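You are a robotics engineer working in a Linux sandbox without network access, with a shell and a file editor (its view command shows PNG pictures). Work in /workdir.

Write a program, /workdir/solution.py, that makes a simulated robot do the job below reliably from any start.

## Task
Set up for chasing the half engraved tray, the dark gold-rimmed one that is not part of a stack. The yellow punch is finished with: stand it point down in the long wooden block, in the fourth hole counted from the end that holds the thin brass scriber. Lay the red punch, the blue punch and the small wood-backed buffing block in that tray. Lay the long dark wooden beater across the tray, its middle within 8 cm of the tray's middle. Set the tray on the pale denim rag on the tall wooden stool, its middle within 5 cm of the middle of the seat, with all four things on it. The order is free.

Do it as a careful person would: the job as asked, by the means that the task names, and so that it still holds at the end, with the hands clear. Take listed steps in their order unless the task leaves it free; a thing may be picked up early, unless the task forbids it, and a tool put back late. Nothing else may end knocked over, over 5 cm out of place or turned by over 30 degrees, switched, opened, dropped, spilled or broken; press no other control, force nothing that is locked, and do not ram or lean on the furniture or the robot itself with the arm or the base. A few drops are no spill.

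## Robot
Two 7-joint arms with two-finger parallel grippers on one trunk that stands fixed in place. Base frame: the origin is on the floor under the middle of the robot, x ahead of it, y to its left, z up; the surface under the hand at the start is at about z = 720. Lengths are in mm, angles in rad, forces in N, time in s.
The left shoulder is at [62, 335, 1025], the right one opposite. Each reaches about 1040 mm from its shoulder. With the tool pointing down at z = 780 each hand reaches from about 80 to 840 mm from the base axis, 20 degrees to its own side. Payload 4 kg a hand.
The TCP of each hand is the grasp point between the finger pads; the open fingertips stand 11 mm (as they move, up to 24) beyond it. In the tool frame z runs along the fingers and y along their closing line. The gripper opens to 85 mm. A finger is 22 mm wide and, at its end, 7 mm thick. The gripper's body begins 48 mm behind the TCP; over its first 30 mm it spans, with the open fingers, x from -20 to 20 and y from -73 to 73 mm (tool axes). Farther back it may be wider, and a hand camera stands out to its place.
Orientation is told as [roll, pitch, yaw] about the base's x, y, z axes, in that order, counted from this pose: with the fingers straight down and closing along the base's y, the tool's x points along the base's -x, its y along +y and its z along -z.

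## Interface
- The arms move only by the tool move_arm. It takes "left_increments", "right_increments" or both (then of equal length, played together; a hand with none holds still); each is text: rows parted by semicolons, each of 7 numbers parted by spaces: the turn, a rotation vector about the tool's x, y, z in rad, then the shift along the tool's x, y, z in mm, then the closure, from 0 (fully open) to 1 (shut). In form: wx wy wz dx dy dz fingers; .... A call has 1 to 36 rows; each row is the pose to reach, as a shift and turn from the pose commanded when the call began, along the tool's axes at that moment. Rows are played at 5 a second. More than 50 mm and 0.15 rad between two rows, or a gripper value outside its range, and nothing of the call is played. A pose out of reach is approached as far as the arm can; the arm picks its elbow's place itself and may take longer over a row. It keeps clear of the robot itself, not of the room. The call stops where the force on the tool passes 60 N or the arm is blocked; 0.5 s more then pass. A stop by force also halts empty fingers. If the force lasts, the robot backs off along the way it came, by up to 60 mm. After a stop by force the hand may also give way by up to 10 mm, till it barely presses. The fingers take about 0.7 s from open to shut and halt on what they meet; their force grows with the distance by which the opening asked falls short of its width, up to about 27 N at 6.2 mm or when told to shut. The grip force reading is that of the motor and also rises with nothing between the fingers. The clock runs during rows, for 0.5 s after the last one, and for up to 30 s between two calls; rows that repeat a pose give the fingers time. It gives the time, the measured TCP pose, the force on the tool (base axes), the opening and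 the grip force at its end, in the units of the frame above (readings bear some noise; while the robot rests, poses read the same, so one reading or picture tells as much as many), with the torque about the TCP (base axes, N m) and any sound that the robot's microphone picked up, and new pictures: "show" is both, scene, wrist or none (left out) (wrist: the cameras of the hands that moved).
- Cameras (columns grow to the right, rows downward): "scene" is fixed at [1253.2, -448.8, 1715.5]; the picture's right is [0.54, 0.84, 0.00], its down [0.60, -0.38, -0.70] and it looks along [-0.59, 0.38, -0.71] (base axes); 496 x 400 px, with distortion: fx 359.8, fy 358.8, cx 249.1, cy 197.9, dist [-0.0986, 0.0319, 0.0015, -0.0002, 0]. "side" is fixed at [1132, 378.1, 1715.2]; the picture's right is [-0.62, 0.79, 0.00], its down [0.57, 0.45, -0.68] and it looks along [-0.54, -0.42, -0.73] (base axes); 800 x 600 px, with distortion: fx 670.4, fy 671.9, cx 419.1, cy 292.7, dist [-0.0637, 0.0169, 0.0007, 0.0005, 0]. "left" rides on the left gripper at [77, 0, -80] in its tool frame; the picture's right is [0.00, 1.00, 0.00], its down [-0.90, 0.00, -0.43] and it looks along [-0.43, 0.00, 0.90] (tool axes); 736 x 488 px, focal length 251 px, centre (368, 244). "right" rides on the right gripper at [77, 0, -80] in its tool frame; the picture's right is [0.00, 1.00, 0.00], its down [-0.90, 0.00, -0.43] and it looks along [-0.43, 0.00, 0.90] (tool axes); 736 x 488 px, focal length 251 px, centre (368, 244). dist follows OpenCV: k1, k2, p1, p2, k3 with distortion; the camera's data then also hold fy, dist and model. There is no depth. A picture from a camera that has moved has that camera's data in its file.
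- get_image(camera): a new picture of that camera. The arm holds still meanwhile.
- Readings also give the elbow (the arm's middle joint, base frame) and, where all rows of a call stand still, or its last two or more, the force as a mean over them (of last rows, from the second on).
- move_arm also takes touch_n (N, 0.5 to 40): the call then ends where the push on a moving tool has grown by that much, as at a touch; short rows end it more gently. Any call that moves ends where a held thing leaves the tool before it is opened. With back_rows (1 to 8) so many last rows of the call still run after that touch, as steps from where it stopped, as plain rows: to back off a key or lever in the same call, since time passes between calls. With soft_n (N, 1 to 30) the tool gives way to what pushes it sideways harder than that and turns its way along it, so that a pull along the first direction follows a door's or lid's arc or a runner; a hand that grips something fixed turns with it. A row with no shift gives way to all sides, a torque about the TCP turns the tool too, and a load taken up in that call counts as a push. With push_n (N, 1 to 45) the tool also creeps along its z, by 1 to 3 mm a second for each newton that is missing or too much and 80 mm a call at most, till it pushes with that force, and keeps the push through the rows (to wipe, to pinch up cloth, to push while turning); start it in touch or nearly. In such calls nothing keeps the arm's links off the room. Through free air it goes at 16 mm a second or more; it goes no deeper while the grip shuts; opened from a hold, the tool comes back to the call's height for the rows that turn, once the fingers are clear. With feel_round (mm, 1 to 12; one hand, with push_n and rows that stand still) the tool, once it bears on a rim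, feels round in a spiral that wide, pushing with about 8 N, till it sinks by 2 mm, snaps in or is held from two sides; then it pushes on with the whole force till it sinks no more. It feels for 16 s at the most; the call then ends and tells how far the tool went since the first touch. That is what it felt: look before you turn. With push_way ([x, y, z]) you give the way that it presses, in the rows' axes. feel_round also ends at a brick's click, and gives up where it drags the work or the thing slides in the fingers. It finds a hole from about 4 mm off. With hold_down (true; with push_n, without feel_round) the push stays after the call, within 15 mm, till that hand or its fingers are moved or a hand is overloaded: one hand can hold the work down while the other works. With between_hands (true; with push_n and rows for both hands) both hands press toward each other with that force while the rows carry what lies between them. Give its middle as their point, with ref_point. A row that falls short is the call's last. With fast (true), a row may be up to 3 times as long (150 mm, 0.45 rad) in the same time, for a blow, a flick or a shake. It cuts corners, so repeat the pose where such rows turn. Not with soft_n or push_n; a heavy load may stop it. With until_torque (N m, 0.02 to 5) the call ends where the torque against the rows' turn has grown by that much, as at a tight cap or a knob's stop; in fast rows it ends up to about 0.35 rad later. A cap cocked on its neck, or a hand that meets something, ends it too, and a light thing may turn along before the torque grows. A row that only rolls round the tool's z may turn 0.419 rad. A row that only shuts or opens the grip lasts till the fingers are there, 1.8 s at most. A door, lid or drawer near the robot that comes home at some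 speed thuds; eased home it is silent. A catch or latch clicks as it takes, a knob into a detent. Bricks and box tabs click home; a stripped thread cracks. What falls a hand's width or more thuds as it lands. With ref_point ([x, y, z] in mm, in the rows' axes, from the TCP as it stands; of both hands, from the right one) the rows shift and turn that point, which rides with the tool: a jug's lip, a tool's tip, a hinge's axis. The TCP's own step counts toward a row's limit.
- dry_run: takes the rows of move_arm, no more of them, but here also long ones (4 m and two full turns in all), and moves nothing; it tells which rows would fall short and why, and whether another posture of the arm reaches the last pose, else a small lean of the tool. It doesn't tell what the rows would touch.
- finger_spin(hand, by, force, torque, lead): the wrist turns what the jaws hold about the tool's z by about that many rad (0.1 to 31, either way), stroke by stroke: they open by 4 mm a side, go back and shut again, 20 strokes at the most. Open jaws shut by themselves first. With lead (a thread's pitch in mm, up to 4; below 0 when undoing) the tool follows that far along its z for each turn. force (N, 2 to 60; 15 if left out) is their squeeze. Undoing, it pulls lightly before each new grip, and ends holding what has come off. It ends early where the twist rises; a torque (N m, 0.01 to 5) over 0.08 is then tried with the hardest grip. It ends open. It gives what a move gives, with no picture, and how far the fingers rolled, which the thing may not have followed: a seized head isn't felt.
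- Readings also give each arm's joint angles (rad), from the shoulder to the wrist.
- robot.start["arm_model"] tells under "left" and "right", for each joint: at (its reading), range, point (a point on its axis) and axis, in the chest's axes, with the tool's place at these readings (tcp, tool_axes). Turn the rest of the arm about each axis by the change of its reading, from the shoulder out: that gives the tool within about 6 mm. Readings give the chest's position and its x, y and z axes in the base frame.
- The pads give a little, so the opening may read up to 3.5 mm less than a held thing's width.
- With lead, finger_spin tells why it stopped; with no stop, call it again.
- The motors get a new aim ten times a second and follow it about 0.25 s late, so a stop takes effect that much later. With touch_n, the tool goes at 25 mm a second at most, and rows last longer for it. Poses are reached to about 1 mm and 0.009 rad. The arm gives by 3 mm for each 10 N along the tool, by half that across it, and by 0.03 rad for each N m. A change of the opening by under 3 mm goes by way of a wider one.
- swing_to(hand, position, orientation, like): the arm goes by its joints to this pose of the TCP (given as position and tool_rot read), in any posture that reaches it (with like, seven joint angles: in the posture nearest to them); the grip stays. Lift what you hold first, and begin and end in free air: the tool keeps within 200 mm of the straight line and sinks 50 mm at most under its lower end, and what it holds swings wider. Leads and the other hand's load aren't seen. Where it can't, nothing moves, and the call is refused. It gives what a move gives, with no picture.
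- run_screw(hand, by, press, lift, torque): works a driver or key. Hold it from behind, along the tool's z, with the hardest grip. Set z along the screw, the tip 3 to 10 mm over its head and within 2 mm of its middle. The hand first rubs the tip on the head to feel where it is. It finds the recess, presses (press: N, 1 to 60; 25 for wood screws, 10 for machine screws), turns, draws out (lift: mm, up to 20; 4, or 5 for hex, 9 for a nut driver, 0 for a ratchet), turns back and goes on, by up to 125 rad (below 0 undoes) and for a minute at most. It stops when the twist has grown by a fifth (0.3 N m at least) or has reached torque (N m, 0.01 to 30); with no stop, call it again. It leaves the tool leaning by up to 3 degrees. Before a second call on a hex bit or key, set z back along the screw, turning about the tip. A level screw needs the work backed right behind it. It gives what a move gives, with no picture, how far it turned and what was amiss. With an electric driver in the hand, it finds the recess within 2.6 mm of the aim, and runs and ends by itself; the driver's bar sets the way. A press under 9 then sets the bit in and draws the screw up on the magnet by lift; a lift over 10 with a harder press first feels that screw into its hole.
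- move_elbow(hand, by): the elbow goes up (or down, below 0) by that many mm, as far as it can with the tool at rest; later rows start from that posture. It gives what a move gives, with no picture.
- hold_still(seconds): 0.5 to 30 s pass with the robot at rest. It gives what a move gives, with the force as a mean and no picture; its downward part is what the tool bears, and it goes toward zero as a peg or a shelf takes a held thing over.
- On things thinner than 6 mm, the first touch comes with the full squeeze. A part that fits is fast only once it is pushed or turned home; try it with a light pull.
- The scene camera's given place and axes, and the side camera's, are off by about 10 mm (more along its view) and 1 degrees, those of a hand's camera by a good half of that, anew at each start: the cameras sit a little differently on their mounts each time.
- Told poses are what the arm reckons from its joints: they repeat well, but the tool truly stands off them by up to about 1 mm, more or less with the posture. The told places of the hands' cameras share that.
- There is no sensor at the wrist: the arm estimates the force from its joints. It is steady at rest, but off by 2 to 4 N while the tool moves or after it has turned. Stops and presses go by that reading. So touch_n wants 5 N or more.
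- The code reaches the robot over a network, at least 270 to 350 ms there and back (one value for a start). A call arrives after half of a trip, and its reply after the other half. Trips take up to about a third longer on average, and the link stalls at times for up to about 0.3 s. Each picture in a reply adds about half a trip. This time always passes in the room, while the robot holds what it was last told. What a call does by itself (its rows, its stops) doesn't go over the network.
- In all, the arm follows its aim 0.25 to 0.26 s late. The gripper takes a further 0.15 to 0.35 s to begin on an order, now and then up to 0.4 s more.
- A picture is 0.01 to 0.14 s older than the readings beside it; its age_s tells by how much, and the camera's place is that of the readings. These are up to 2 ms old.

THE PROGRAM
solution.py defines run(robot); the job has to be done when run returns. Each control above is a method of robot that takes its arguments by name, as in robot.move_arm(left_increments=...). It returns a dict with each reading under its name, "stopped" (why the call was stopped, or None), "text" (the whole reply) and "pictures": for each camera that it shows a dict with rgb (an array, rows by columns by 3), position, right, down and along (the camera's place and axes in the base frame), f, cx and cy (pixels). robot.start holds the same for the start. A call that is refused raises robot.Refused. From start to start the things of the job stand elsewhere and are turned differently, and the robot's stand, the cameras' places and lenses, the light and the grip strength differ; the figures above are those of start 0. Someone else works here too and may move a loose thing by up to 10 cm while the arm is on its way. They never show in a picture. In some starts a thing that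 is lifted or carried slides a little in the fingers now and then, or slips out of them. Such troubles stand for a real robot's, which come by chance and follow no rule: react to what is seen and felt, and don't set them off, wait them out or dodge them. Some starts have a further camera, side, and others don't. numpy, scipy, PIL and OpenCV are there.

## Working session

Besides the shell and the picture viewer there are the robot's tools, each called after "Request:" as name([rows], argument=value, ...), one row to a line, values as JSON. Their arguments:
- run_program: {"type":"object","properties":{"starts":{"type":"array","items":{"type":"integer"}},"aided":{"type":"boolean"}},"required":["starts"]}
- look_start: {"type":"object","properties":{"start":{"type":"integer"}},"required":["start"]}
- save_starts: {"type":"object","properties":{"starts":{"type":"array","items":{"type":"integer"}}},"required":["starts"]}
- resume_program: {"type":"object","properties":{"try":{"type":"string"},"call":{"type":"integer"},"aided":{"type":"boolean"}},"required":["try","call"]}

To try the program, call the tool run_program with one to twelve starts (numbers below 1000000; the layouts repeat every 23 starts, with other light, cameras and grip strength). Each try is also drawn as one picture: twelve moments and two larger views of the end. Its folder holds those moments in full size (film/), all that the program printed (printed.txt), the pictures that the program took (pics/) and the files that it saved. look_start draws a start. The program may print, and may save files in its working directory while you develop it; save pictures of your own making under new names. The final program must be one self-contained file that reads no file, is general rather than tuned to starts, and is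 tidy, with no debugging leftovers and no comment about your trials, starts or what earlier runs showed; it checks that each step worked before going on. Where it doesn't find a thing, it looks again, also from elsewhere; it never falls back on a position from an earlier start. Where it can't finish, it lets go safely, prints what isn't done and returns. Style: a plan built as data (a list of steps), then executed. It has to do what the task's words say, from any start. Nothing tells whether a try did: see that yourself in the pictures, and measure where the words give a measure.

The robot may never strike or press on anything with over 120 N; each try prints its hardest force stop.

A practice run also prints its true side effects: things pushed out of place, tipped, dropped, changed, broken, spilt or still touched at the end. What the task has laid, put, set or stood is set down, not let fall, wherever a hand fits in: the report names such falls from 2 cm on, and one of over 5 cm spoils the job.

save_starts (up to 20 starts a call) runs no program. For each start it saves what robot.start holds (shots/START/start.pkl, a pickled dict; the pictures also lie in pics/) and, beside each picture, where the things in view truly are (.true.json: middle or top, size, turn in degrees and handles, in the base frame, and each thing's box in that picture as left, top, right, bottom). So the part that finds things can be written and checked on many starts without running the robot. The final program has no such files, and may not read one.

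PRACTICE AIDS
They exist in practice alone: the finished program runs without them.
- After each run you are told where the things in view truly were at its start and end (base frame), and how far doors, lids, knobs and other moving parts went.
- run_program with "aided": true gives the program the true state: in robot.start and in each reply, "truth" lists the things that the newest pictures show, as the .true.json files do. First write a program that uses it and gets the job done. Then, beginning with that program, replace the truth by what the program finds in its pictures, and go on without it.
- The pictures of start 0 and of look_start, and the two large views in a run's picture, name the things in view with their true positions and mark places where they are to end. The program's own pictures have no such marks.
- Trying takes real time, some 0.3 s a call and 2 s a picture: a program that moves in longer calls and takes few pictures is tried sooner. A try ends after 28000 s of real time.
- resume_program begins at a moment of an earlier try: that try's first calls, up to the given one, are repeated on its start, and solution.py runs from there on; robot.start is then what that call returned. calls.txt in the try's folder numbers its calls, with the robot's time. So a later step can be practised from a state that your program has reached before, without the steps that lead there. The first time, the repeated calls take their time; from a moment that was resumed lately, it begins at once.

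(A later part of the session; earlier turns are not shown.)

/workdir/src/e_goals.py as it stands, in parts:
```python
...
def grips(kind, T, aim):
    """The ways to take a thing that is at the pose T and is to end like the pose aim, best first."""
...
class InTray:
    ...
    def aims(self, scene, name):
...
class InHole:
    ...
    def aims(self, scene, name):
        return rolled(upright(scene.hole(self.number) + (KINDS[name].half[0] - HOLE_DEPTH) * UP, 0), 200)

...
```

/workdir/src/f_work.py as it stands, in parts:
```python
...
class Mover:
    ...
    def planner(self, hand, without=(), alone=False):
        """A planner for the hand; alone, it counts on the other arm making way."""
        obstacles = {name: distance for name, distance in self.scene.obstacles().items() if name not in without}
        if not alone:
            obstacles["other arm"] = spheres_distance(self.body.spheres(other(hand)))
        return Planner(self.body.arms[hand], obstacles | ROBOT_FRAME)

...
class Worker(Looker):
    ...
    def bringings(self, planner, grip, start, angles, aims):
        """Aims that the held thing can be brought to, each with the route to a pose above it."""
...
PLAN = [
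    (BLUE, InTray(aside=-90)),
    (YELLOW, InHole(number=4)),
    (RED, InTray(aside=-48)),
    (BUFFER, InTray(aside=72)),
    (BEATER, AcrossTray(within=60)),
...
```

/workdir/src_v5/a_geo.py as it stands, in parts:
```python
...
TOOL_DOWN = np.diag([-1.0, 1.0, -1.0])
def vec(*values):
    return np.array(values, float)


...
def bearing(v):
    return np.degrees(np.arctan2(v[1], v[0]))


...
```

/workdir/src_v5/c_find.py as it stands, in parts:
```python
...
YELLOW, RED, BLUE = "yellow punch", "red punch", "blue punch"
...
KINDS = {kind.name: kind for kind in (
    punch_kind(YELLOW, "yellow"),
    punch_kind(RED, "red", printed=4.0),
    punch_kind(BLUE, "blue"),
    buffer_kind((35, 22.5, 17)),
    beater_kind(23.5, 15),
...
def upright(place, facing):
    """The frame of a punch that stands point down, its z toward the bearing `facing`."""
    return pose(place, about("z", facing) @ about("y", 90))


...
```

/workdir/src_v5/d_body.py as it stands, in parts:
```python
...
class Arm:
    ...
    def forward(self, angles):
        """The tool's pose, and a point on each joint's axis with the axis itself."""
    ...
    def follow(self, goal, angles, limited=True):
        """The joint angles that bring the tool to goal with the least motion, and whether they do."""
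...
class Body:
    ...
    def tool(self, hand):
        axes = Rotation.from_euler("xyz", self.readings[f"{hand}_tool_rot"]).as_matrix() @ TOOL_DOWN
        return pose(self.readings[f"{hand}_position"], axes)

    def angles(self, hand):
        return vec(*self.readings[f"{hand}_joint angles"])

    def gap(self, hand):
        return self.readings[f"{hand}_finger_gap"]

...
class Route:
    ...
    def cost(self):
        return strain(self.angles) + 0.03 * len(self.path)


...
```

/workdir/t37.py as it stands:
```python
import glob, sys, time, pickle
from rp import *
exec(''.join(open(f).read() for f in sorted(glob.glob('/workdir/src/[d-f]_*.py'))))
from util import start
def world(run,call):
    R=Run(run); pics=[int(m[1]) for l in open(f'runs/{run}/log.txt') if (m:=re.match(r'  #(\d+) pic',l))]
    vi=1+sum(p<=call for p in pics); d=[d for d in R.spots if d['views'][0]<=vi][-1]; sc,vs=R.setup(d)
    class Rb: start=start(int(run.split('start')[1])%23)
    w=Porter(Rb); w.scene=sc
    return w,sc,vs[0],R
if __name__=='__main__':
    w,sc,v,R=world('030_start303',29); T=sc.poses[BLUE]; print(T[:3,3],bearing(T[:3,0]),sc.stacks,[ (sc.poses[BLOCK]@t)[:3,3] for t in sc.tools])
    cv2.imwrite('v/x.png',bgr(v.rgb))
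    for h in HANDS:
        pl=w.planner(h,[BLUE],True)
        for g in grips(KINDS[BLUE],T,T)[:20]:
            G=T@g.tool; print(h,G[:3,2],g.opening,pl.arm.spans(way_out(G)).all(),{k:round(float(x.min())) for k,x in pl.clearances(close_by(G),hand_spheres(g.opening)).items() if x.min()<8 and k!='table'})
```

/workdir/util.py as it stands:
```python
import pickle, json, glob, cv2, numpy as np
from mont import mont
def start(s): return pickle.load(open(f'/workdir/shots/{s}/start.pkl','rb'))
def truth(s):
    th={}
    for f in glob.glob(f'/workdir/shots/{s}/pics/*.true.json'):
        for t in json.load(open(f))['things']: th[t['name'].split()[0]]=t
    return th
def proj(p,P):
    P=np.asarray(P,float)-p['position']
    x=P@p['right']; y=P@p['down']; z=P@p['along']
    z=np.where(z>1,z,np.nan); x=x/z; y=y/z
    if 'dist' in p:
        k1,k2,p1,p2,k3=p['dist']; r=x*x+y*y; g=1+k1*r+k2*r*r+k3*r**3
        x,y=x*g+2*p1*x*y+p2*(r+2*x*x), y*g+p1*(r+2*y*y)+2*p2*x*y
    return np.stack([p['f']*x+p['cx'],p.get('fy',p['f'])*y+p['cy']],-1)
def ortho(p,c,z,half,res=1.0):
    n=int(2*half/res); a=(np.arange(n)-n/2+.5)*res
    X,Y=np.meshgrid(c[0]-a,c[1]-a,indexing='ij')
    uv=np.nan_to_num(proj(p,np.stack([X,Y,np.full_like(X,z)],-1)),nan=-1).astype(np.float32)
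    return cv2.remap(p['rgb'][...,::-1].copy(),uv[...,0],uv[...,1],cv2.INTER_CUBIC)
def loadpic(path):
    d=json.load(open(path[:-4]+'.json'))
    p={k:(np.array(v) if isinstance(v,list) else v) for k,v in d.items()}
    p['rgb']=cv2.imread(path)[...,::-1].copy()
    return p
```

Request:
run_program(starts=[411,413,417,418,420,421])

```text
start 411: the program ran to its end; ended at 477 s after 161 calls; force stops 0; side effects: none; picture: runs/034_start411/film.png
truly, at the start (base frame, mm): yellow dot punch middle [452.0, 0.0, 737.0], turned -90.0 degrees; third hole from the left in the punch block top [480.0, 320.0, 728.0], turned -90.0 degrees; red scale punch middle [292.0, 220.0, 726.0], turned 0.0 degrees; half engraved tray middle [480.0, 0.0, 741.0], turned -90.0 degrees; blue ring punch middle [480.0, 360.0, 776.0], turned -90.0 degrees; felt buffing block middle [381.0, 312.0, 737.0], turned 16.0 degrees; wooden beater middle [664.0, -384.0, 735.0], turned -158.0 degrees; seat of the work stool top [895.0, 232.0, 1076.0], turned -90.0 degrees
truly, at the end (base frame, mm): yellow dot punch middle [477.0, 317.0, 776.0], turned 81.0 degrees; third hole from the left in the punch block top [480.0, 319.0, 728.0], turned -90.0 degrees; red scale punch middle [895.0, 169.0, 1092.0], turned 165.0 degrees; half engraved tray middle [894.0, 217.0, 1096.0], turned -88.0 degrees; blue ring punch middle [898.0, 127.0, 1092.0], turned -88.0 degrees; felt buffing block middle [892.0, 288.0, 1103.0], turned -178.0 degrees; wooden beater middle [894.0, 218.0, 1130.0], turned -178.0 degrees; seat of the work stool top [895.0, 232.0, 1076.0], turned -90.0 degrees; plain tray middle [622.0, 637.0, 952.0], turned 36.0 degrees; plain tray middle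 [625.0, 644.0, 963.0], turned -72.0 degrees; plain tray middle [620.0, 635.0, 941.0], turned -90.0 degrees; plain tray middle [627.0, 650.0, 974.0], turned -162.0 degrees; plain tray middle [617.0, 633.0, 930.0], turned 36.0 degrees; knotted plastic bag middle [334.0, 595.0, 740.0]; plain tray middle [617.0, 630.0, 918.0], turned 72.0 degrees; green star punch middle [302.0, -520.0, 726.0], turned -90.0 degrees
Setback: the yellow punch is no longer in the right hand.
Setback: a hand was stopped on its way: stopped in row 1 (right hand): the held thing left the tool; the commanded pose is now the measured one.
Setback: the yellow punch is no longer in the right hand.
Setback: a hand was stopped on its way: stopped in row 1 (right hand): the held thing left the tool; the commanded pose is now the measured one.
Done.

start 413: the program ran to its end; ended at 391 s after 134 calls; force stops 0; side effects: none; picture: runs/034_start413/film.png
truly, at the start (base frame, mm): yellow dot punch middle [502.0, -50.0, 737.0], turned -90.0 degrees; third hole from the left in the punch block top [530.0, 270.0, 728.0], turned -90.0 degrees; red scale punch middle [342.0, 170.0, 726.0], turned 0.0 degrees; half engraved tray middle [530.0, -50.0, 741.0], turned -90.0 degrees; blue ring punch middle [530.0, 310.0, 776.0], turned -90.0 degrees; felt buffing block middle [324.0, 234.0, 737.0], turned 59.0 degrees; wooden beater middle [531.0, -409.0, 735.0], turned -154.0 degrees; seat of the work stool top [945.0, 182.0, 1076.0], turned -90.0 degrees
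truly, at the end (base frame, mm): yellow dot punch middle [526.0, 266.0, 776.0], turned 113.0 degrees; third hole from the left in the punch block top [528.0, 268.0, 728.0], turned -90.0 degrees; red scale punch middle [929.0, 121.0, 1092.0], turned -7.0 degrees; half engraved tray middle [932.0, 169.0, 1096.0], turned -91.0 degrees; blue ring punch middle [925.0, 83.0, 1093.0], turned 84.0 degrees; felt buffing block middle [941.0, 239.0, 1103.0], turned -8.0 degrees; wooden beater middle [940.0, 169.0, 1130.0], turned 174.0 degrees; seat of the work stool top [945.0, 182.0, 1076.0], turned -90.0 degrees; knotted plastic bag middle [384.0, 545.0, 740.0]; plain tray middle [672.0, 587.0, 952.0], turned 36.0 degrees; plain tray middle [675.0, 594.0, 963.0], turned -72.0 degrees; plain tray middle [677.0, 600.0, 974.0], turned -162.0 degrees; plain tray middle [670.0, 585.0, 941.0], turned -90.0 degrees; plain tray middle [667.0, 583.0, 930.0], turned 36.0 degrees; green star punch middle [352.0, -570.0, 726.0], turned -90.0 degrees; plain tray middle [667.0, 580.0, 918.0], turned 72.0 degrees
Done.

start 417: the program ran to its end; ended at 197 s after 48 calls; force stops 0; side effects: dot punch is still touched; picture: runs/034_start417/film.png
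truly, at the start (base frame, mm): yellow dot punch middle [502.0, -50.0, 737.0], turned -90.0 degrees; third hole from the left in the punch block top [530.0, 270.0, 728.0], turned -90.0 degrees; red scale punch middle [342.0, 170.0, 726.0], turned 0.0 degrees; half engraved tray middle [530.0, -50.0, 741.0], turned -90.0 degrees; blue ring punch middle [530.0, 310.0, 776.0], turned -90.0 degrees; felt buffing block middle [362.0, 267.0, 737.0], turned -140.0 degrees; wooden beater middle [545.0, -393.0, 735.0], turned -165.0 degrees; seat of the work stool top [945.0, 182.0, 1076.0], turned -90.0 degrees
truly, at the end (base frame, mm): yellow dot punch middle [528.0, 272.0, 877.0], turned 111.0 degrees; third hole from the left in the punch block top [530.0, 270.0, 728.0], turned -90.0 degrees; red scale punch middle [342.0, 170.0, 726.0], turned 0.0 degrees; half engraved tray middle [530.0, -50.0, 741.0], turned -90.0 degrees; blue ring punch middle [523.0, -139.0, 737.0], turned -95.0 degrees; felt buffing block middle [362.0, 267.0, 737.0], turned -140.0 degrees; wooden beater middle [545.0, -393.0, 735.0], turned -165.0 degrees; seat of the work stool top [945.0, 182.0, 1076.0], turned -90.0 degrees; white line punch middle [527.0, 190.0, 776.0], turned -90.0 degrees; brass scriber middle [530.0, 161.0, 786.0], turned -90.0 degrees; punch block middle [530.0, 250.0, 741.0], turned -90.0 degrees; knotted plastic bag middle [384.0, 545.0, 740.0]; plain tray middle [666.0, 579.0, 896.0], turned 72.0 degrees; plain tray middle [666.0, 579.0, 885.0], turned -126.0 degrees; plain tray middle [665.0, 579.0, 863.0], turned -108.0 degrees; plain tray middle [666.0, 581.0, 907.0], turned 144.0 degrees
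inds no free way back.
Setback: the right hand finds no free way back.
Setback: the right hand finds no free way back.
Setback: the right hand finds no free way back.
Setback: the right hand finds no free way back.
Setback: the right hand finds no free way back.
Setback: the right hand finds no free way back.
Setback: the right hand finds no free way back.
Setback: the right hand finds no free way back.
Setback: the right hand finds no free way back.
Setback: the right hand finds no free way back.
Setback: the right hand finds no free way back.
Setback: the right hand finds no free way back.
Setback: the right hand finds no free way back.
Setback: the right hand finds no free way back.
Setback: the right hand finds no free way back.
Setback: the right hand finds no free way back.
Setback: the right hand finds no free way back.
Setback: the right hand finds no free way back.
Setback: the right hand finds no free way back.
Setback: the right hand finds no free way back.
Setback: the right hand finds no free way back.
Setback: the right hand finds no free way back.
Setback: the right hand finds no free way back.
Setback: the right hand finds no free way back.
Setback: the right hand finds no free way back.
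Setback: the right hand finds no free way back.
Setback: the right hand finds no free way back.
Setback: the right hand finds no free way back.
Setback: the right hand finds no free way back.
Setback: the right hand finds no free way back.
Setback: the right hand finds no free way back.
Setback: the right hand finds no free way back.
Setback: the right hand finds no free way back.
Setback: the right hand finds no free way back.
Setback: the right hand finds no free way back.
Setback: the right hand finds no free way back.
Setback: the right hand finds no free way back.
Setback: the right hand finds no free way back.
Setback: the right hand finds no free way back.
Setback: the right hand finds no free way back.
Setback: the right hand finds no free way back.
Setback: the right hand finds no free way back.
Setback: the right hand finds no free way back.
Setback: the right hand finds no free way back.
Setback: the right hand finds no free way back.
Not done: the yellow punch was not seen to stand point down in its hole.
Not done: the red punch was not seen to lie in the tray.
Not done: the buffing block was not seen to lie in the tray.
Not done: the beater was not seen to lie across the tray.
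Not done: the tray was not seen to stand on the middle of the seat.

start 418: the program ran to its end; ended at 382 s after 141 calls; force stops 0; side effects: none; picture: runs/034_start418/film.png
truly, at the start (base frame, mm): yellow dot punch middle [502.0, -50.0, 737.0], turned -90.0 degrees; third hole from the left in the punch block top [530.0, 270.0, 728.0], turned -90.0 degrees; red scale punch middle [342.0, 170.0, 726.0], turned 0.0 degrees; half engraved tray middle [530.0, -50.0, 741.0], turned -90.0 degrees; blue ring punch middle [530.0, 310.0, 776.0], turned -90.0 degrees; felt buffing block middle [336.0, 229.0, 737.0], turned -4.0 degrees; wooden beater middle [546.0, -425.0, 735.0], turned 15.0 degrees; seat of the work stool top [945.0, 182.0, 1076.0], turned -90.0 degrees
truly, at the end (base frame, mm): yellow dot punch middle [527.0, 265.0, 776.0], turned 112.0 degrees; third hole from the left in the punch block top [529.0, 267.0, 728.0], turned -90.0 degrees; red scale punch middle [932.0, 120.0, 1092.0], turned -6.0 degrees; half engraved tray middle [936.0, 166.0, 1096.0], turned -91.0 degrees; blue ring punch middle [923.0, 75.0, 1093.0], turned -97.0 degrees; felt buffing block middle [942.0, 238.0, 1103.0], turned -6.0 degrees; wooden beater middle [941.0, 167.0, 1130.0], turned -6.0 degrees; seat of the work stool top [945.0, 182.0, 1076.0], turned -90.0 degrees; knotted plastic bag middle [384.0, 545.0, 740.0]; plain tray middle [672.0, 587.0, 952.0], turned 36.0 degrees; plain tray middle [675.0, 594.0, 963.0], turned -72.0 degrees; plain tray middle [677.0, 600.0, 974.0], turned -162.0 degrees; plain tray middle [670.0, 585.0, 941.0], turned -90.0 degrees; plain tray middle [667.0, 583.0, 930.0], turned 36.0 degrees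; plain tray middle [667.0, 580.0, 918.0], turned 72.0 degrees; green star punch middle [352.0, -570.0, 726.0], turned -90.0 degrees
Done.

start 420: the program ran to its end; ended at 406 s after 137 calls; force stops 0; side effects: none; picture: runs/034_start420/film.png
truly, at the start (base frame, mm): yellow dot punch middle [452.0, -50.0, 737.0], turned -90.0 degrees; third hole from the left in the punch block top [480.0, 270.0, 728.0], turned -90.0 degrees; red scale punch middle [292.0, 170.0, 726.0], turned 0.0 degrees; half engraved tray middle [480.0, -50.0, 741.0], turned -90.0 degrees; blue ring punch middle [480.0, 310.0, 776.0], turned -90.0 degrees; felt buffing block middle [262.0, 279.0, 737.0], turned 87.0 degrees; wooden beater middle [762.0, -275.0, 735.0], turned 68.0 degrees; seat of the work stool top [895.0, 182.0, 1076.0], turned -90.0 degrees
truly, at the end (base frame, mm): yellow dot punch middle [476.0, 265.0, 776.0], turned 126.0 degrees; third hole from the left in the punch block top [478.0, 268.0, 728.0], turned -90.0 degrees; red scale punch middle [883.0, 124.0, 1092.0], turned 19.0 degrees; half engraved tray middle [890.0, 174.0, 1096.0], turned -89.0 degrees; blue ring punch middle [885.0, 85.0, 1092.0], turned 85.0 degrees; felt buffing block middle [897.0, 247.0, 1104.0], turned 174.0 degrees; wooden beater middle [891.0, 171.0, 1129.0], turned -6.0 degrees; seat of the work stool top [895.0, 182.0, 1076.0], turned -90.0 degrees; plain tray middle [622.0, 587.0, 952.0], turned 36.0 degrees; plain tray middle [625.0, 594.0, 963.0], turned -72.0 degrees; plain tray middle [627.0, 600.0, 974.0], turned -162.0 degrees; plain tray middle [620.0, 585.0, 941.0], turned -90.0 degrees; plain tray middle [617.0, 583.0, 930.0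], turned 36.0 degrees; plain tray middle [617.0, 580.0, 918.0], turned 72.0 degrees; plain tray middle [616.0, 581.0, 907.0], turned 144.0 degrees; knotted plastic bag middle [334.0, 545.0, 740.0]
Done.

start 421: the program ran to its end; ended at 463 s after 158 calls; force stops 0; side effects: none; picture: runs/034_start421/film.png
truly, at the start (base frame, mm): yellow dot punch middle [452.0, -50.0, 737.0], turned -90.0 degrees; third hole from the left in the punch block top [480.0, 270.0, 728.0], turned -90.0 degrees; red scale punch middle [292.0, 170.0, 726.0], turned 0.0 degrees; half engraved tray middle [480.0, -50.0, 741.0], turned -90.0 degrees; blue ring punch middle [480.0, 310.0, 776.0], turned -90.0 degrees; felt buffing block middle [318.0, 327.0, 737.0], turned 130.0 degrees; wooden beater middle [356.0, -346.0, 735.0], turned -155.0 degrees; seat of the work stool top [895.0, 182.0, 1076.0], turned -90.0 degrees
truly, at the end (base frame, mm): yellow dot punch middle [477.0, 267.0, 776.0], turned 110.0 degrees; third hole from the left in the punch block top [478.0, 269.0, 728.0], turned -90.0 degrees; red scale punch middle [889.0, 133.0, 1092.0], turned -7.0 degrees; half engraved tray middle [893.0, 173.0, 1096.0], turned -90.0 degrees; blue ring punch middle [886.0, 85.0, 1092.0], turned -95.0 degrees; felt buffing block middle [898.0, 247.0, 1103.0], turned 175.0 degrees; wooden beater middle [895.0, 176.0, 1129.0], turned 175.0 degrees; seat of the work stool top [895.0, 182.0, 1076.0], turned -90.0 degrees; plain tray middle [622.0, 587.0, 952.0], turned 36.0 degrees; plain tray middle [625.0, 594.0, 963.0], turned -72.0 degrees; plain tray middle [627.0, 600.0, 974.0], turned -162.0 degrees; plain tray middle [620.0, 585.0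, 941.0], turned -90.0 degrees; plain tray middle [617.0, 583.0, 930.0], turned 36.0 degrees; plain tray middle [617.0, 580.0, 918.0], turned 72.0 degrees; plain tray middle [616.0, 581.0, 907.0], turned 144.0 degrees; knotted plastic bag middle [334.0, 545.0, 740.0]
Setback: the yellow punch is no longer in the right hand.
Setback: the beater is no longer in the right hand.
Done.
```

```bash
cd /workdir; cp solution.py sol_033.py; cat runs/033_start403/calls.txt | sed -n 55,90p | cut -c1-100; ls runs/033_start403/pics | head -60
```

```text
55 179.4 s move_arm
56 182.5 s move_arm
57 182.9 s get_image
58 190.7 s move_arm
59 191.1 s get_image
60 193.8 s move_arm
61 196.4 s move_arm
62 198.9 s move_arm
63 200.0 s move_arm
64 201.6 s move_arm
65 203.3 s move_arm
66 206.2 s move_arm
67 209.4 s move_arm
68 209.8 s get_image
69 214.2 s move_arm
70 214.6 s get_image
71 217.2 s move_arm
72 219.9 s move_arm
73 222.5 s move_arm
74 223.5 s move_arm
75 225.2 s move_arm
76 227.4 s move_arm
77 231.7 s move_arm
78 232.1 s get_image
79 238.1 s move_arm
80 240.5 s move_arm
81 241.9 s move_arm
82 244.8 s move_arm
83 247.5 s move_arm
84 247.9 s get_image
85 253.2 s move_arm
86 253.7 s get_image
87 256.2 s move_arm
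88 259.3 s move_arm
89 261.5 s move_arm
90 263.5 s move_arm
000_left.json
000_left.png
000_right.json
000_right.png
000_scene.json
000_scene.png
000_side.json
000_side.png
002_right.json
002_right.png
005_left.json
005_left.png
007_left.json
007_left.png
010_left.json
010_left.png
013_left.json
013_left.png
016_left.json
016_left.png
021_right.json
021_right.png
032_right.json
032_right.png
045_left.json
045_left.png
051_right.json
051_right.png
065_right.json
065_right.png
067_left.json
067_left.png
079_left.json
079_left.png
082_left.json
082_left.png
092_left.json
092_left.png
095_left.json
095_left.png
104_left.json
104_left.png
111_left.json
111_left.png
114_left.json
114_left.png
121_left.json
121_left.png
128_left.json
128_left.png
131_right.json
131_right.png
134_right.json
134_right.png
140_right.json
140_right.png
151_left.json
151_left.png
153_left.json
153_left.png
```

```bash
cd /workdir; uniq -c runs/034_start417/printed.txt | head; cat runs/034_start417/calls.txt | sed -n 28,50p; ls runs/034_start417 runs/034_start417/pics
```

```text
      1 Setback: there is no free way for the yellow punch.
     60 Setback: the right hand finds no free way back.
      1 Not done: the yellow punch was not seen to stand point down in its hole.
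      1 Not done: the red punch was not seen to lie in the tray.
      1 Not done: the buffing block was not seen to lie in the tray.
      1 Not done: the beater was not seen to lie across the tray.
      1 Not done: the tray was not seen to stand on the middle of the seat.
28 82.3 s move_arm
29 86.1 s move_arm
30 86.4 s get_image
31 91.7 s move_arm
32 98.5 s move_arm
33 100.2 s move_arm
34 100.5 s get_image
35 103.8 s move_arm
36 106.6 s move_arm
37 109.2 s move_arm
38 110.2 s move_arm
39 111.8 s move_arm
40 113.9 s move_arm
41 120.3 s move_arm
42 126.4 s move_arm
43 134.1 s move_arm
44 134.4 s get_image
45 140.4 s move_arm
46 140.7 s get_image
47 162.3 s move_arm
48 197.3 s move_arm
runs/034_start417:
calls.txt
film
film.png
pics
printed.txt
solution.py

runs/034_start417/pics:
000_left.json
000_left.png
000_right.json
000_right.png
000_scene.json
000_scene.png
000_side.json
000_side.png
002_right.json
002_right.png
005_left.json
005_left.png
007_left.json
007_left.png
010_left.json
010_left.png
013_left.json
013_left.png
015_left.json
015_left.png
021_right.json
021_right.png
031_right.json
031_right.png
041_left.json
041_left.png
047_right.json
047_right.png
061_right.json
061_right.png
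063_left.json
063_left.png
```

View /workdir/runs/034_start417/film.png

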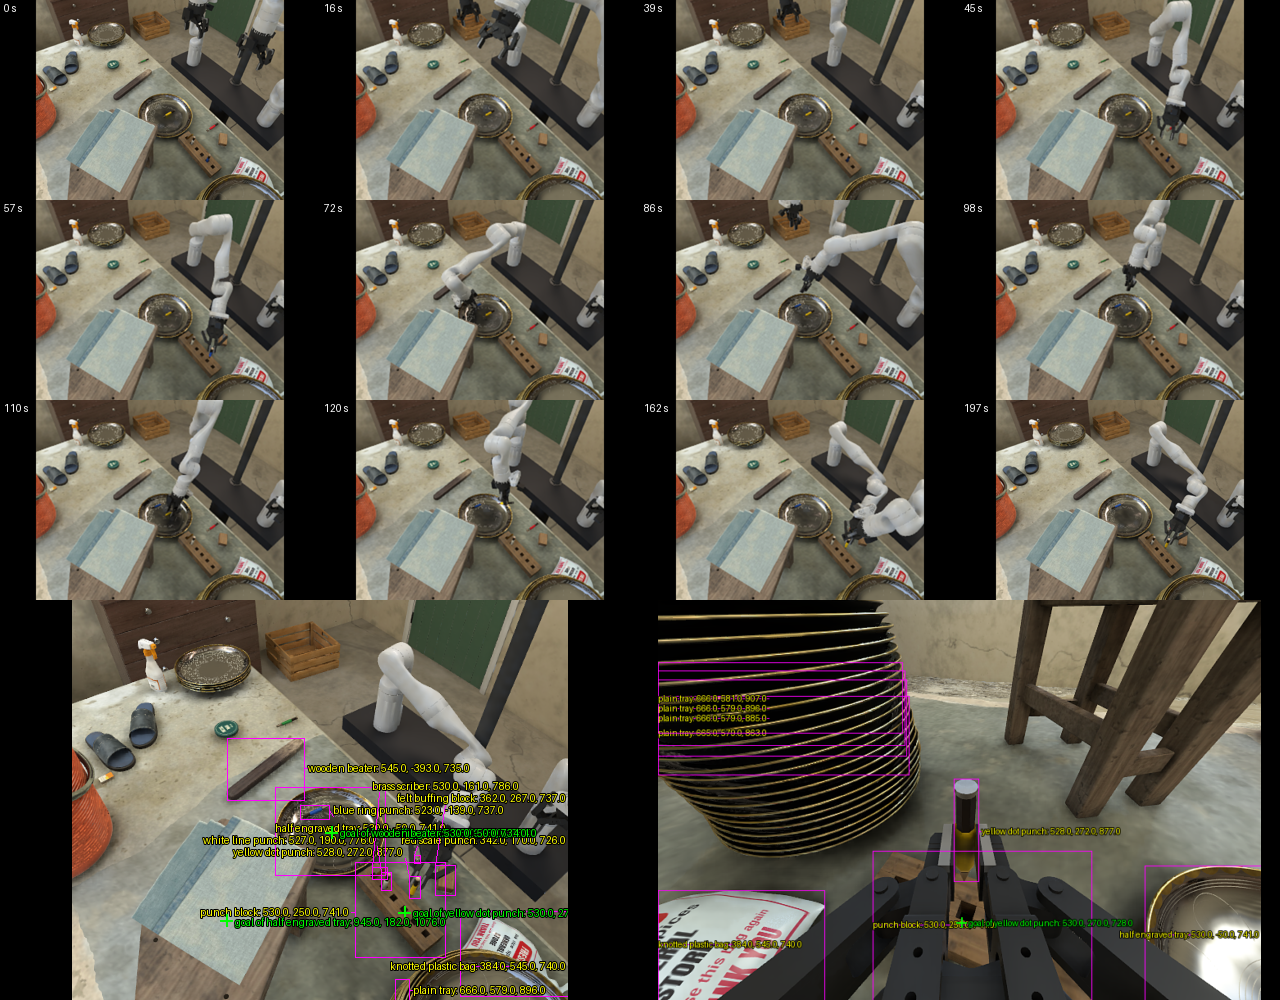

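```bash
cd /workdir; cat mk.sh; ./mk.sh; echo 'PLAN=PLAN[:2]' >> solution.py; python - <<'E'
from PIL import Image
a=Image.open('runs/034_start417/pics/061_right.png'); b=Image.open('runs/034_start417/pics/063_left.png')
m=Image.new('RGB',(a.width*2,a.height)); m.paste(a,(0,0)); m.paste(b,(a.width,0)); m.save('v/x.png')
E
```

```text
#!/bin/sh
cd /workdir; cat src/[a-f]_*.py log.py > solution.py
```

Request:
run_program(starts=[417], aided=true)

```text
start 417: the program ran to its end; ended at 192 s after 48 calls; force stops 0; side effects: dot punch is still touched; picture: runs/035_start417/film.png
truly, at the start (base frame, mm): yellow dot punch middle [502.0, -50.0, 737.0], turned -90.0 degrees; third hole from the left in the punch block top [530.0, 270.0, 728.0], turned -90.0 degrees; red scale punch middle [342.0, 170.0, 726.0], turned 0.0 degrees; half engraved tray middle [530.0, -50.0, 741.0], turned -90.0 degrees; blue ring punch middle [530.0, 310.0, 776.0], turned -90.0 degrees; felt buffing block middle [362.0, 267.0, 737.0], turned -140.0 degrees; wooden beater middle [545.0, -393.0, 735.0], turned -165.0 degrees; seat of the work stool top [945.0, 182.0, 1076.0], turned -90.0 degrees
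truly, at the end (base frame, mm): yellow dot punch middle [528.0, 272.0, 873.0], turned 111.0 degrees; third hole from the left in the punch block top [530.0, 270.0, 728.0], turned -90.0 degrees; red scale punch middle [342.0, 170.0, 726.0], turned 0.0 degrees; half engraved tray middle [530.0, -50.0, 741.0], turned -90.0 degrees; blue ring punch middle [524.0, -139.0, 737.0], turned -95.0 degrees; felt buffing block middle [362.0, 267.0, 737.0], turned -140.0 degrees; wooden beater middle [545.0, -393.0, 735.0], turned -165.0 degrees; seat of the work stool top [945.0, 182.0, 1076.0], turned -90.0 degrees; white line punch middle [527.0, 190.0, 776.0], turned -90.0 degrees; brass scriber middle [530.0, 161.0, 786.0], turned -90.0 degrees; punch block middle [530.0, 250.0, 741.0], turned -90.0 degrees; knotted plastic bag middle [384.0, 545.0, 740.0]; plain tray middle [666.0, 579.0, 885.0], turned -126.0 degrees; plain tray middle [666.0, 579.0, 896.0], turned 72.0 degrees; plain tray middle [665.0, 579.0, 863.0], turned -108.0 degrees; plain tray middle [666.0, 581.0, 907.0], turned 144.0 degrees
Setback: there is no free way for the yellow punch.
Setback: the right hand finds no free way back.
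Setback: the right hand finds no free way back.
Setback: the right hand finds no free way back.
Setback: the right hand finds no free way back.
Setback: the right hand finds no free way back.
Setback: the right hand finds no free way back.
Setback: the right hand finds no free way back.
Setback: the right hand finds no free way back.
Setback: the right hand finds no free way back.
Setback: the right hand finds no free way back.
Setback: the right hand finds no free way back.
Setback: the right hand finds no free way back.
Not done: the yellow punch was not seen to stand point down in its hole.
```

```bash
cd /workdir; cat src/[a-f]_*.py > solution.py; grep -v 'spot \(red\|buff\|beat\)' runs/035_start417/log.txt | cut -c1-260 | uniq | sed -n '/SURVEY/,$p' | grep -v 'STEP\|no free way back' | head -80
```

```text
SURVEY seat [ 932.8  169.  1073. ] [196.6 113.5] stacks [array([ 659.2,  574.6, 1009. ])] tools 2 mounts [array([ 3.5, -5.4, -0.1, -4.2,  8.1,  6.8]), array([-1.6,  3.8,  2.2, 12.8, -4.1,  2.8])]
  #13 move t=37 l n=13 p=[ 350.4  429.9 1101.1] F=[-3.6  1.1 -3.5] gap=85.2 gf=0 q=-0.75 -0.00 -0.41 1.68 -0.00 1.46 0.33 left joints allow a turn about the tool's z of: [2.618, -3.316]
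  TRAVEL qdiff 0.03
  #14 move t=43 r n=24 p=[506.7 240.7 897. ] F=[ 0.7 -0.9  0.3] gap=36.8 gf=0 q=0.99 0.84 -0.10 1.82 -0.61 -0.74 0.39 right joints allow a turn about the tool's z of: [5.585, -5.76]
  #15 move t=44 r n=1 p=[478.8 266.5 897.4] F=[-0.2 -0.2 -0.8] gap=36.8 gf=0 q=1.02 0.88 -0.14 1.82 -0.58 -0.85 0.31 right joints allow a turn about the tool's z of: [5.411, -2.967]
  TRAVEL qdiff 0.04
  #16 pic right yel[502. -50. 737.]/-90.0/90 red[342. 170. 726.]/0.0/90 hal[530. -50. 741.]/-90.0/0 blu[530. 310. 776.]/-90.0/0 fel[362. 267. 737.]/-140.0/0 woo[ 545. -393.  735.]/-165.0/0
    spot blue p ok 0.80 [529.6 309.  776. ] standing err=[-0.4 -1.  -0. ] yaw 0
  #17 move t=47 r n=5 p=[481.  267.6 813.3] F=[ 1.3  0.  -0.1] gap=36.8 gf=0 q=1.01 1.06 -0.15 1.78 -0.50 -0.93 0.23 right joints allow a turn about the tool's z of: [5.061, -4.363]
  #18 move t=50 r n=11 touch p=[517.6 296.9 793. ] F=[ 0.7 -0.2  0.1] gap=36.8 gf=0 q=0.99 1.14 -0.13 1.60 -0.49 -0.83 0.26 right joints allow a turn about the tool's z of: [5.061, -4.712]
  #19 move t=51 r n=1 p=[517.3 296.9 792.8] F=[ 0.8 -0.3  0.2] gap=12.8 gf=29 q=0.99 1.14 -0.13 1.61 -0.49 -0.83 0.26 right joints allow a turn about the tool's z of: [5.061, -4.712]
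  CLOSE blue punch True tool-grasp [ 0.1 -1.  -0.1] z [ 69.6  59.6 -40.1]
  #20 move t=53 r n=6 p=[517.2 296.8 863.4] F=[-0.6 -0.6 -0.4] gap=12.8 gf=29 q=0.99 0.98 -0.13 1.64 -0.56 -0.73 0.34 right joints allow a turn about the tool's z of: [5.411, -5.76]
  #21 move t=60 r n=24 p=[ 568.2 -161.6  933.8] F=[-0.2  0.2 -1.8] gap=12.8 gf=29 q=0.51 0.84 0.60 1.06 -0.50 1.62 0.04 right joints allow a turn about the tool's z of: [3.316, -3.84]
  #22 move t=62 r n=7 p=[ 537.8 -138.7  863. ] F=[ 0.3 -1.2 -3.6] gap=12.4 gf=29 q=0.52 1.02 0.59 1.00 -0.56 1.70 -0.09 right joints allow a turn about the tool's z of: [3.142, -3.84]
  TRAVEL qdiff 0.02
  #23 pic right yel[502. -50. 737.]/-90.0/90 red[342. 170. 726.]/0.0/90 hal[530. -50. 741.]/-90.0/0 blu[ 520. -137.  842.]/-97.0/88 fel[362. 267. 737.]/-140.0/0 woo[ 545. -393.  735.]/-165.0/0
    spot tray ok 0.33 [532.3 -50.4 741. ] 0 err=[ 2.3 -0.4  0. ] yaw 0
    spot yellow ok 1.01 [498.8 -51.1 737.5] -0 err=[-3.2 -1.1  0.5] yaw 0
  AIM [ 523.8 -140.   737.5] 175
  #24 move t=68 r n=21 touch p=[ 540.6 -141.5  760.1] F=[-0.7  1.4 -0.8] gap=12.4 gf=28 q=0.51 1.16 0.57 1.05 -0.61 1.53 -0.04 right joints allow a turn about the tool's z of: [3.142, -3.84]
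  #25 move t=70 r n=12 touch p=[ 541.6 -141.3  757.9] F=[-0.3 -0.7  0.2] gap=12.4 gf=29 q=0.50 1.17 0.56 1.04 -0.61 1.54 -0.04 right joints allow a turn about the tool's z of: [3.142, -3.84] | stopped in row 5 (right hand): the force on the tool changed by as 
  LOWER 4.5
  #26 move t=71 r n=1 p=[ 541.5 -140.8  758.5] F=[-0.3  0.   1.9] gap=36.4 gf=0 q=0.50 1.17 0.56 1.04 -0.61 1.54 -0.04 right joints allow a turn about the tool's z of: [3.142, -3.84]
  #27 move t=74 r n=10 p=[ 563.7 -143.8  889.2] F=[-0.7 -1.   0.2] gap=36.4 gf=0 q=0.45 1.05 0.56 0.82 -0.55 1.82 -0.14 right joints allow a turn about the tool's z of: [3.142, -3.491]
  #28 move t=78 r n=11 p=[ 350.5 -429.3 1099.1] F=[ 1.1 -2.2  0.8] gap=36.8 gf=0 q=0.53 -0.05 0.83 1.72 0.04 1.45 0.29 right joints allow a turn about the tool's z of: [3.316, -2.793]
  TRAVEL qdiff 0.01
  #29 move t=82 l n=15 p=[ 501.5 -115.7  933. ] F=[-4.9  1.  -2.2] gap=85.2 gf=0 q=0.39 0.68 -0.67 1.53 0.69 0.69 -0.52 left joints allow a turn about the tool's z of: [3.84, -3.84]
  TRAVEL qdiff 0.02
  #30 pic left yel[502. -50. 737.]/-90.0/90 red[342. 170. 726.]/0.0/90 hal[530. -50. 741.]/-90.0/0 blu[ 524. -139.  737.]/-95.0/90 fel[362. 267. 737.]/-140.0/0 woo[ 545. -393.  735.]/-165.0/0
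    spot tray ok 0.61 [526.8 -47.4 741. ] 0 err=[-3.2  2.6  0. ] yaw 0
    spot yellow ok 1.08 [500.2 -50.1 737.5] -0 err=[-1.8 -0.1  0.5] yaw 0
    spot blue p ok 1.03 [ 523.  -138.6  737.5] 175 err=[-1.   0.4  0.5] yaw 0
  #31 move t=88 l n=15 p=[ 353.1  429.5 1100.3] F=[-4.8  0.  -4.9] gap=85.2 gf=0 q=-0.71 0.00 -0.38 1.68 0.00 1.46 0.34 left joints allow a turn about the tool's z of: [2.618, -3.316]
  TRAVEL qdiff 0.09
  #32 move t=94 r n=24 p=[ 477.9 -105.   927.4] F=[ 1.4 -0.3  2.1] gap=36.8 gf=0 q=0.79 0.39 0.28 1.84 0.06 0.72 2.09 right joints allow a turn about the tool's z of: [6.283, -1.92]
  #33 move t=97 r n=4 p=[468.3 -51.1 892.7] F=[ 0.6 -0.7  3. ] gap=36.8 gf=0 q=0.85 0.46 0.18 1.86 0.22 0.59 2.26 right joints allow a turn about the tool's z of: [6.283, -1.571]
  TRAVEL qdiff 0.01
  #34 pic right yel[502. -50. 737.]/-90.0/90 red[342. 170. 726.]/0.0/90 hal[530. -50. 741.]/-90.0/0 blu[ 524. -139.  737.]/-95.0/90 fel[362. 267. 737.]/-140.0/0 woo[ 545. -393.  735.]/-165.0/0
    spot yellow ok 0.97 [504.2 -49.3 737.5] -2 err=[2.2 0.7 0.5] yaw 0
    spot blue p ok 0.89 [ 523.  -138.6  737.5] 175 err=[-1.   0.4  0.5] yaw 0
  #35 move t=100 r n=5 p=[472.8 -48.6 807.6] F=[ 1.3 -0.3  3.6] gap=36.8 gf=0 q=0.89 0.64 0.23 1.92 0.21 0.37 2.20 right joints allow a turn about the tool's z of: [6.283, -1.571]
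  #36 move t=102 r n=9 touch p=[488.5 -48.7 767.3] F=[-0.9 -0.7  0.2] gap=36.8 gf=0 q=0.84 0.74 0.21 1.89 0.22 0.29 2.20 right joints allow a turn about the tool's z of: [6.283, -1.745]
  #37 move t=105 r n=10 touch p=[488.4 -48.8 756.3] F=[ 0.1 -0.7  1.6] gap=36.8 gf=0 q=0.85 0.77 0.22 1.90 0.23 0.26 2.18 right joints allow a turn about the tool's z of: [6.283, -1.745] | stopped in row 9 (right hand): the force on the tool changed by as much
  LOWER -1.9
  #38 move t=106 r n=1 p=[488.5 -48.8 758.4] F=[0.4 0.3 0.4] gap=36.8 gf=0 q=0.85 0.76 0.22 1.90 0.23 0.27 2.18 right joints allow a turn about the tool's z of: [6.283, -1.745]
  #39 move t=108 r n=1 p=[488.4 -48.7 758.2] F=[ 0.2  0.4 -0.1] gap=12.4 gf=29 q=0.85 0.76 0.22 1.90 0.23 0.26 2.18 right joints allow a turn about the tool's z of: [6.283, -1.745]
  CLOSE yellow punch True tool-grasp [-0.4  0.2 -0. ] z [ 31.3  -0.7 -95. ]
  #40 move t=110 r n=6 p=[488.3 -49.  828.1] F=[0.  1.5 0.1] gap=12.4 gf=29 q=0.83 0.61 0.18 1.87 0.25 0.44 2.21 right joints allow a turn about the tool's z of: [6.283, -1.571]
  #41 move t=116 r n=24 p=[496.3  59.5 972.2] F=[ 0.1  1.4 -0.3] gap=12.4 gf=28 q=0.69 0.70 0.17 1.10 -0.35 1.36 1.67 right joints allow a turn about the tool's z of: [5.061, -2.094]
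  #42 move t=122 r n=24 p=[505.  202.5 970.6] F=[ 0.4  0.4 -0.7] gap=12.4 gf=29 q=1.12 0.58 0.36 1.83 -2.48 0.27 2.38 right joints allow a turn about the tool's z of: [6.109, -2.967]
  #43 move t=130 r n=13 p=[508.2 264.5 901.6] F=[ 0.1 -0.2  0.5] gap=12.4 gf=29 q=1.76 2.07 2.26 1.61 -1.96 0.94 -0.18 right joints allow a turn about the tool's z of: [0.0, -0.175]
  TRAVEL qdiff 2.94
  #44 pic right yel[528. 272. 887.]/111.0/0 red[342. 170. 726.]/0.0/90 hal[530. -50. 741.]/-90.0/0 blu[ 524. -139.  737.]/-95.0/90 fel[362. 267. 737.]/-140.0/0 woo[ 545. -393.  735.]/-165.0/0
    spot block MISSING 0.00   
  #45 move t=137 l n=23 p=[ 533.5  282.9 1006.8] F=[-3.7 -0.4 -2.4] gap=85.2 gf=0 q=-0.53 0.60 -0.64 1.38 -0.09 1.33 1.74 left joints allow a turn about the tool's z of: [2.269, -5.411]
  TRAVEL qdiff 0.00
  #46 pic left yel[528. 272. 887.]/111.0/0 red[342. 170. 726.]/0.0/90 hal[530. -50. 741.]/-90.0/0 blu[ 524. -139.  737.]/-95.0/90 fel[362. 267. 737.]/-140.0/0 woo[ 545. -393.  735.]/-165.0/0
    spot block ok 1.26 [528.6 250.4 741. ] 90 
SETBACK there is no free way for the yellow punch
  #47 move t=158 r n=24 touch p=[508.8 264.4 886.5] F=[ 0.4  0.9 -0.2] gap=12.4 gf=29 q=1.77 2.09 2.24 1.60 -1.96 0.92 -0.20 right hand out of reach, approached as far as the arm can: row 4 (row 4: the arm would mee | right joints allow a turn about the tool's
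SETBACK the right hand fell short of its aim
  #48 move t=192 l n=16 p=[ 350.7  430.  1099.6] F=[-2.8  0.  -4.8] gap=85.2 gf=0 q=-0.58 -0.01 -0.24 1.70 -0.01 1.45 0.34 left joints allow a turn about the tool's z of: [2.618, -3.316]
  TRAVEL qdiff 0.01
END cpu=131
```

View /workdir/v/x.png

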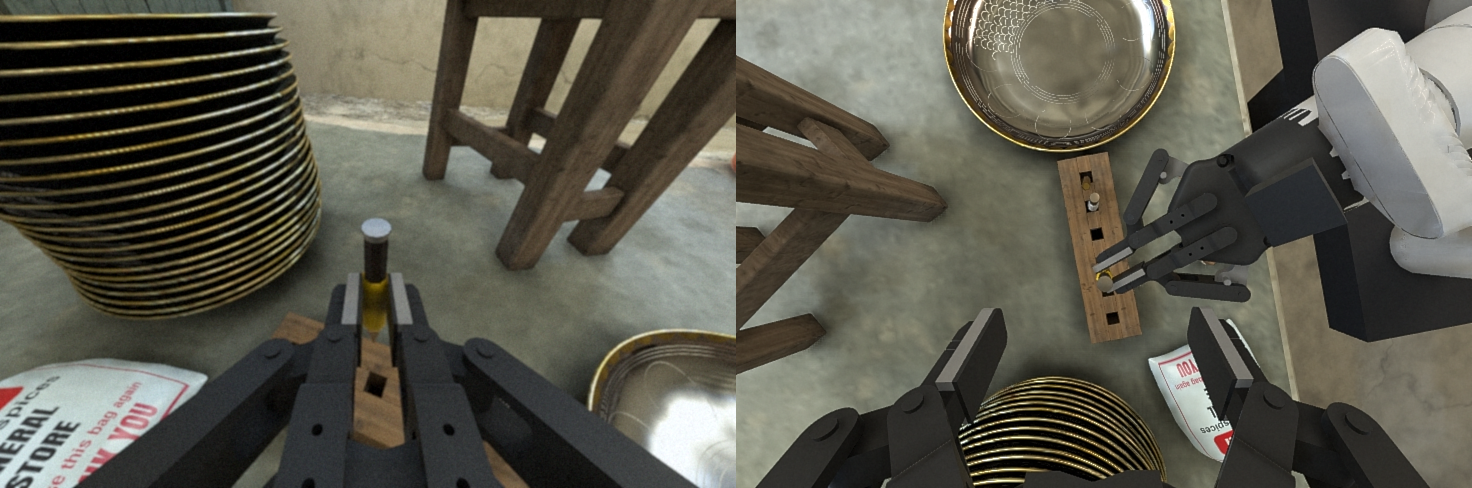

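```bash
cd /workdir; cat > t40.py <<'E'
from t37 import *
np.set_printoptions(precision=2,suppress=True,linewidth=200)
w,sc,v,R=world('035_start417',34)
b=w.body; arm=b.arms['right']
def setq(h,q,gap=85):
    T=b.arms[h].forward(vec(*q))[0]
    b.readings=dict(b.readings); b.readings[h+'_joint angles']=list(q); b.readings[h+'_position']=T[:3,3]; b.readings[h+'_finger_gap']=gap
    b.readings[h+'_tool_rot']=Rotation.from_matrix(T[:3,:3]@TOOL_DOWN).as_euler('xyz')
if __name__=='__main__':
  setq('left',(-0.71,0.00,-0.38,1.68,0.00,1.46,0.34)); setq('right',(0.83,0.61,0.18,1.87,0.25,0.44,2.21),12.4)
  print(arm.limits)
  T=sc.poses.pop(YELLOW); grip=replace(grips(KINDS[YELLOW],T,upright((0,0,0),0))[0],width=12.4)
  goal=PLAN[1][1]; pl=w.planner('right')
  for aim,route in itertools.islice(w.bringings(pl,grip,b.tool('right'),b.angles('right'),goal.aims(sc,YELLOW)),2):
    print('aim',bearing(aim[:3,2]),len(route.path),route.cost()); q=b.angles('right')
    for i,P in enumerate(route.path):
        q,_=arm.follow(P,q)
        if i%3==2 or i==len(route.path)-1: print(i+1,P[:3,3].round(),q)
E
python t40.py; grep -h 'TRAVEL qdiff' runs/0[23]*/log.txt | awk '{print ($3>1.5)?"big":($3>0.6)?"mid":"small"}' | sort | uniq -c;  for f in runs/0[23]*/log.txt; do awk -v f=$f '/^STEP/{s=$2} /TRAVEL qdiff/{if($3>0.6)print f,s,$3}' $f; done
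```

```text
[[-2.93  2.93]
 [-2.12  2.12]
 [-2.93  2.93]
 [ 0.2   2.48]
 [-2.93  2.93]
 [-1.96  1.96]
 [-2.93  2.93]]
aim -160.00000000000003 61 2.910290831059425
3 [487. -49. 900.] [0.81 0.48 0.15 1.8  0.23 0.64 2.26]
6 [487. -49. 971.] [0.8  0.38 0.13 1.68 0.21 0.84 2.31]
9 [488. -31. 971.] [0.81 0.46 0.14 1.53 0.13 1.01 2.22]
12 [490. -13. 971.] [0.8  0.54 0.16 1.38 0.04 1.15 2.12]
15 [491.   5. 971.] [ 0.77  0.6   0.16  1.26 -0.05  1.26  2.02]
18 [492.  23. 971.] [ 0.74  0.66  0.17  1.17 -0.15  1.34  1.9 ]
21 [494.  41. 971.] [ 0.72  0.69  0.17  1.11 -0.25  1.38  1.79]
24 [495.  59. 971.] [ 0.69  0.7   0.17  1.1  -0.34  1.36  1.68]
27 [496.  77. 971.] [ 0.67  0.7   0.17  1.14 -0.44  1.3   1.57]
30 [497.  95. 971.] [ 0.66  0.67  0.16  1.22 -0.53  1.19  1.49]
33 [499. 113. 971.] [ 0.66  0.64  0.16  1.32 -0.63  1.05  1.42]
36 [500. 131. 971.] [ 0.67  0.6   0.14  1.44 -0.75  0.88  1.38]
39 [501. 149. 971.] [ 0.69  0.57  0.11  1.56 -0.88  0.67  1.36]
42 [502. 167. 971.] [ 0.7   0.55  0.03  1.67 -1.07  0.43  1.41]
45 [504. 185. 971.] [ 0.56  0.57 -0.3   1.75 -1.47  0.07  1.74]
48 [505. 203. 971.] [ 0.35  0.73 -0.82  1.8  -0.99 -0.47  1.3 ]
51 [506. 221. 971.] [ 0.47  0.8  -0.84  1.8  -0.91 -0.77  1.11]
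54 [507. 239. 971.] [ 0.62  0.87 -0.8   1.74 -0.92 -1.03  1.  ]
57 [509. 257. 971.] [ 0.78  0.96 -0.74  1.62 -0.97 -1.25  0.95]
60 [509. 263. 925.] [ 0.84  1.07 -0.69  1.57 -0.92 -1.34  0.86]
61 [509. 263. 901.] [ 0.85  1.12 -0.67  1.57 -0.89 -1.35  0.82]
aim -175.00000000000003 46 2.730087981823327
3 [487. -49. 898.] [0.81 0.48 0.15 1.8  0.23 0.63 2.26]
6 [489. -13. 921.] [0.82 0.47 0.13 1.74 0.17 0.65 2.23]
9 [492.  67. 921.] [0.85 0.51 0.1  1.7  0.07 0.5  2.1 ]
12 [493. 140. 921.] [ 0.89  0.57  0.07  1.68 -0.04  0.33  1.97]
15 [493. 205. 921.] [ 0.92  0.64  0.05  1.65 -0.15  0.15  1.85]
18 [494. 260. 921.] [ 0.95  0.71  0.01  1.63 -0.27 -0.04  1.74]
21 [497. 302. 921.] [ 0.97  0.78 -0.04  1.6  -0.38 -0.22  1.62]
24 [501. 333. 921.] [ 0.99  0.86 -0.09  1.56 -0.48 -0.4   1.5 ]
27 [508. 352. 921.] [ 1.01  0.92 -0.13  1.52 -0.58 -0.56  1.38]
30 [514. 359. 921.] [ 1.04  0.98 -0.16  1.47 -0.7  -0.71  1.26]
33 [521. 354. 921.] [ 1.06  1.02 -0.19  1.43 -0.84 -0.84  1.16]
36 [524. 339. 921.] [ 1.09  1.05 -0.23  1.38 -0.99 -0.96  1.07]
39 [522. 314. 921.] [ 1.12  1.07 -0.26  1.34 -1.15 -1.1   0.99]
42 [512. 281. 921.] [ 1.14  1.08 -0.3   1.29 -1.32 -1.24  0.91]
45 [508. 269. 875.] [ 1.16  1.16 -0.29  1.26 -1.34 -1.28  0.81]
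46 [508. 269. 851.] [ 1.16  1.2  -0.28  1.25 -1.33 -1.28  0.78]
      8 big
      3 mid
   1067 small
runs/025_start101/log.txt beater 2.29
runs/025_start102/log.txt red 0.67
runs/025_start102/log.txt beater 1.95
runs/025_start16/log.txt beater 3.32
runs/027_start207/log.txt blue 2.33
runs/027_start207/log.txt blue 2.14
runs/027_start209/log.txt yellow 1.92
runs/027_start212/log.txt yellow 1.98
runs/027_start216/log.txt yellow 0.67
runs/027_start220/log.txt yellow 0.72
runs/035_start417/log.txt yellow 2.94
```

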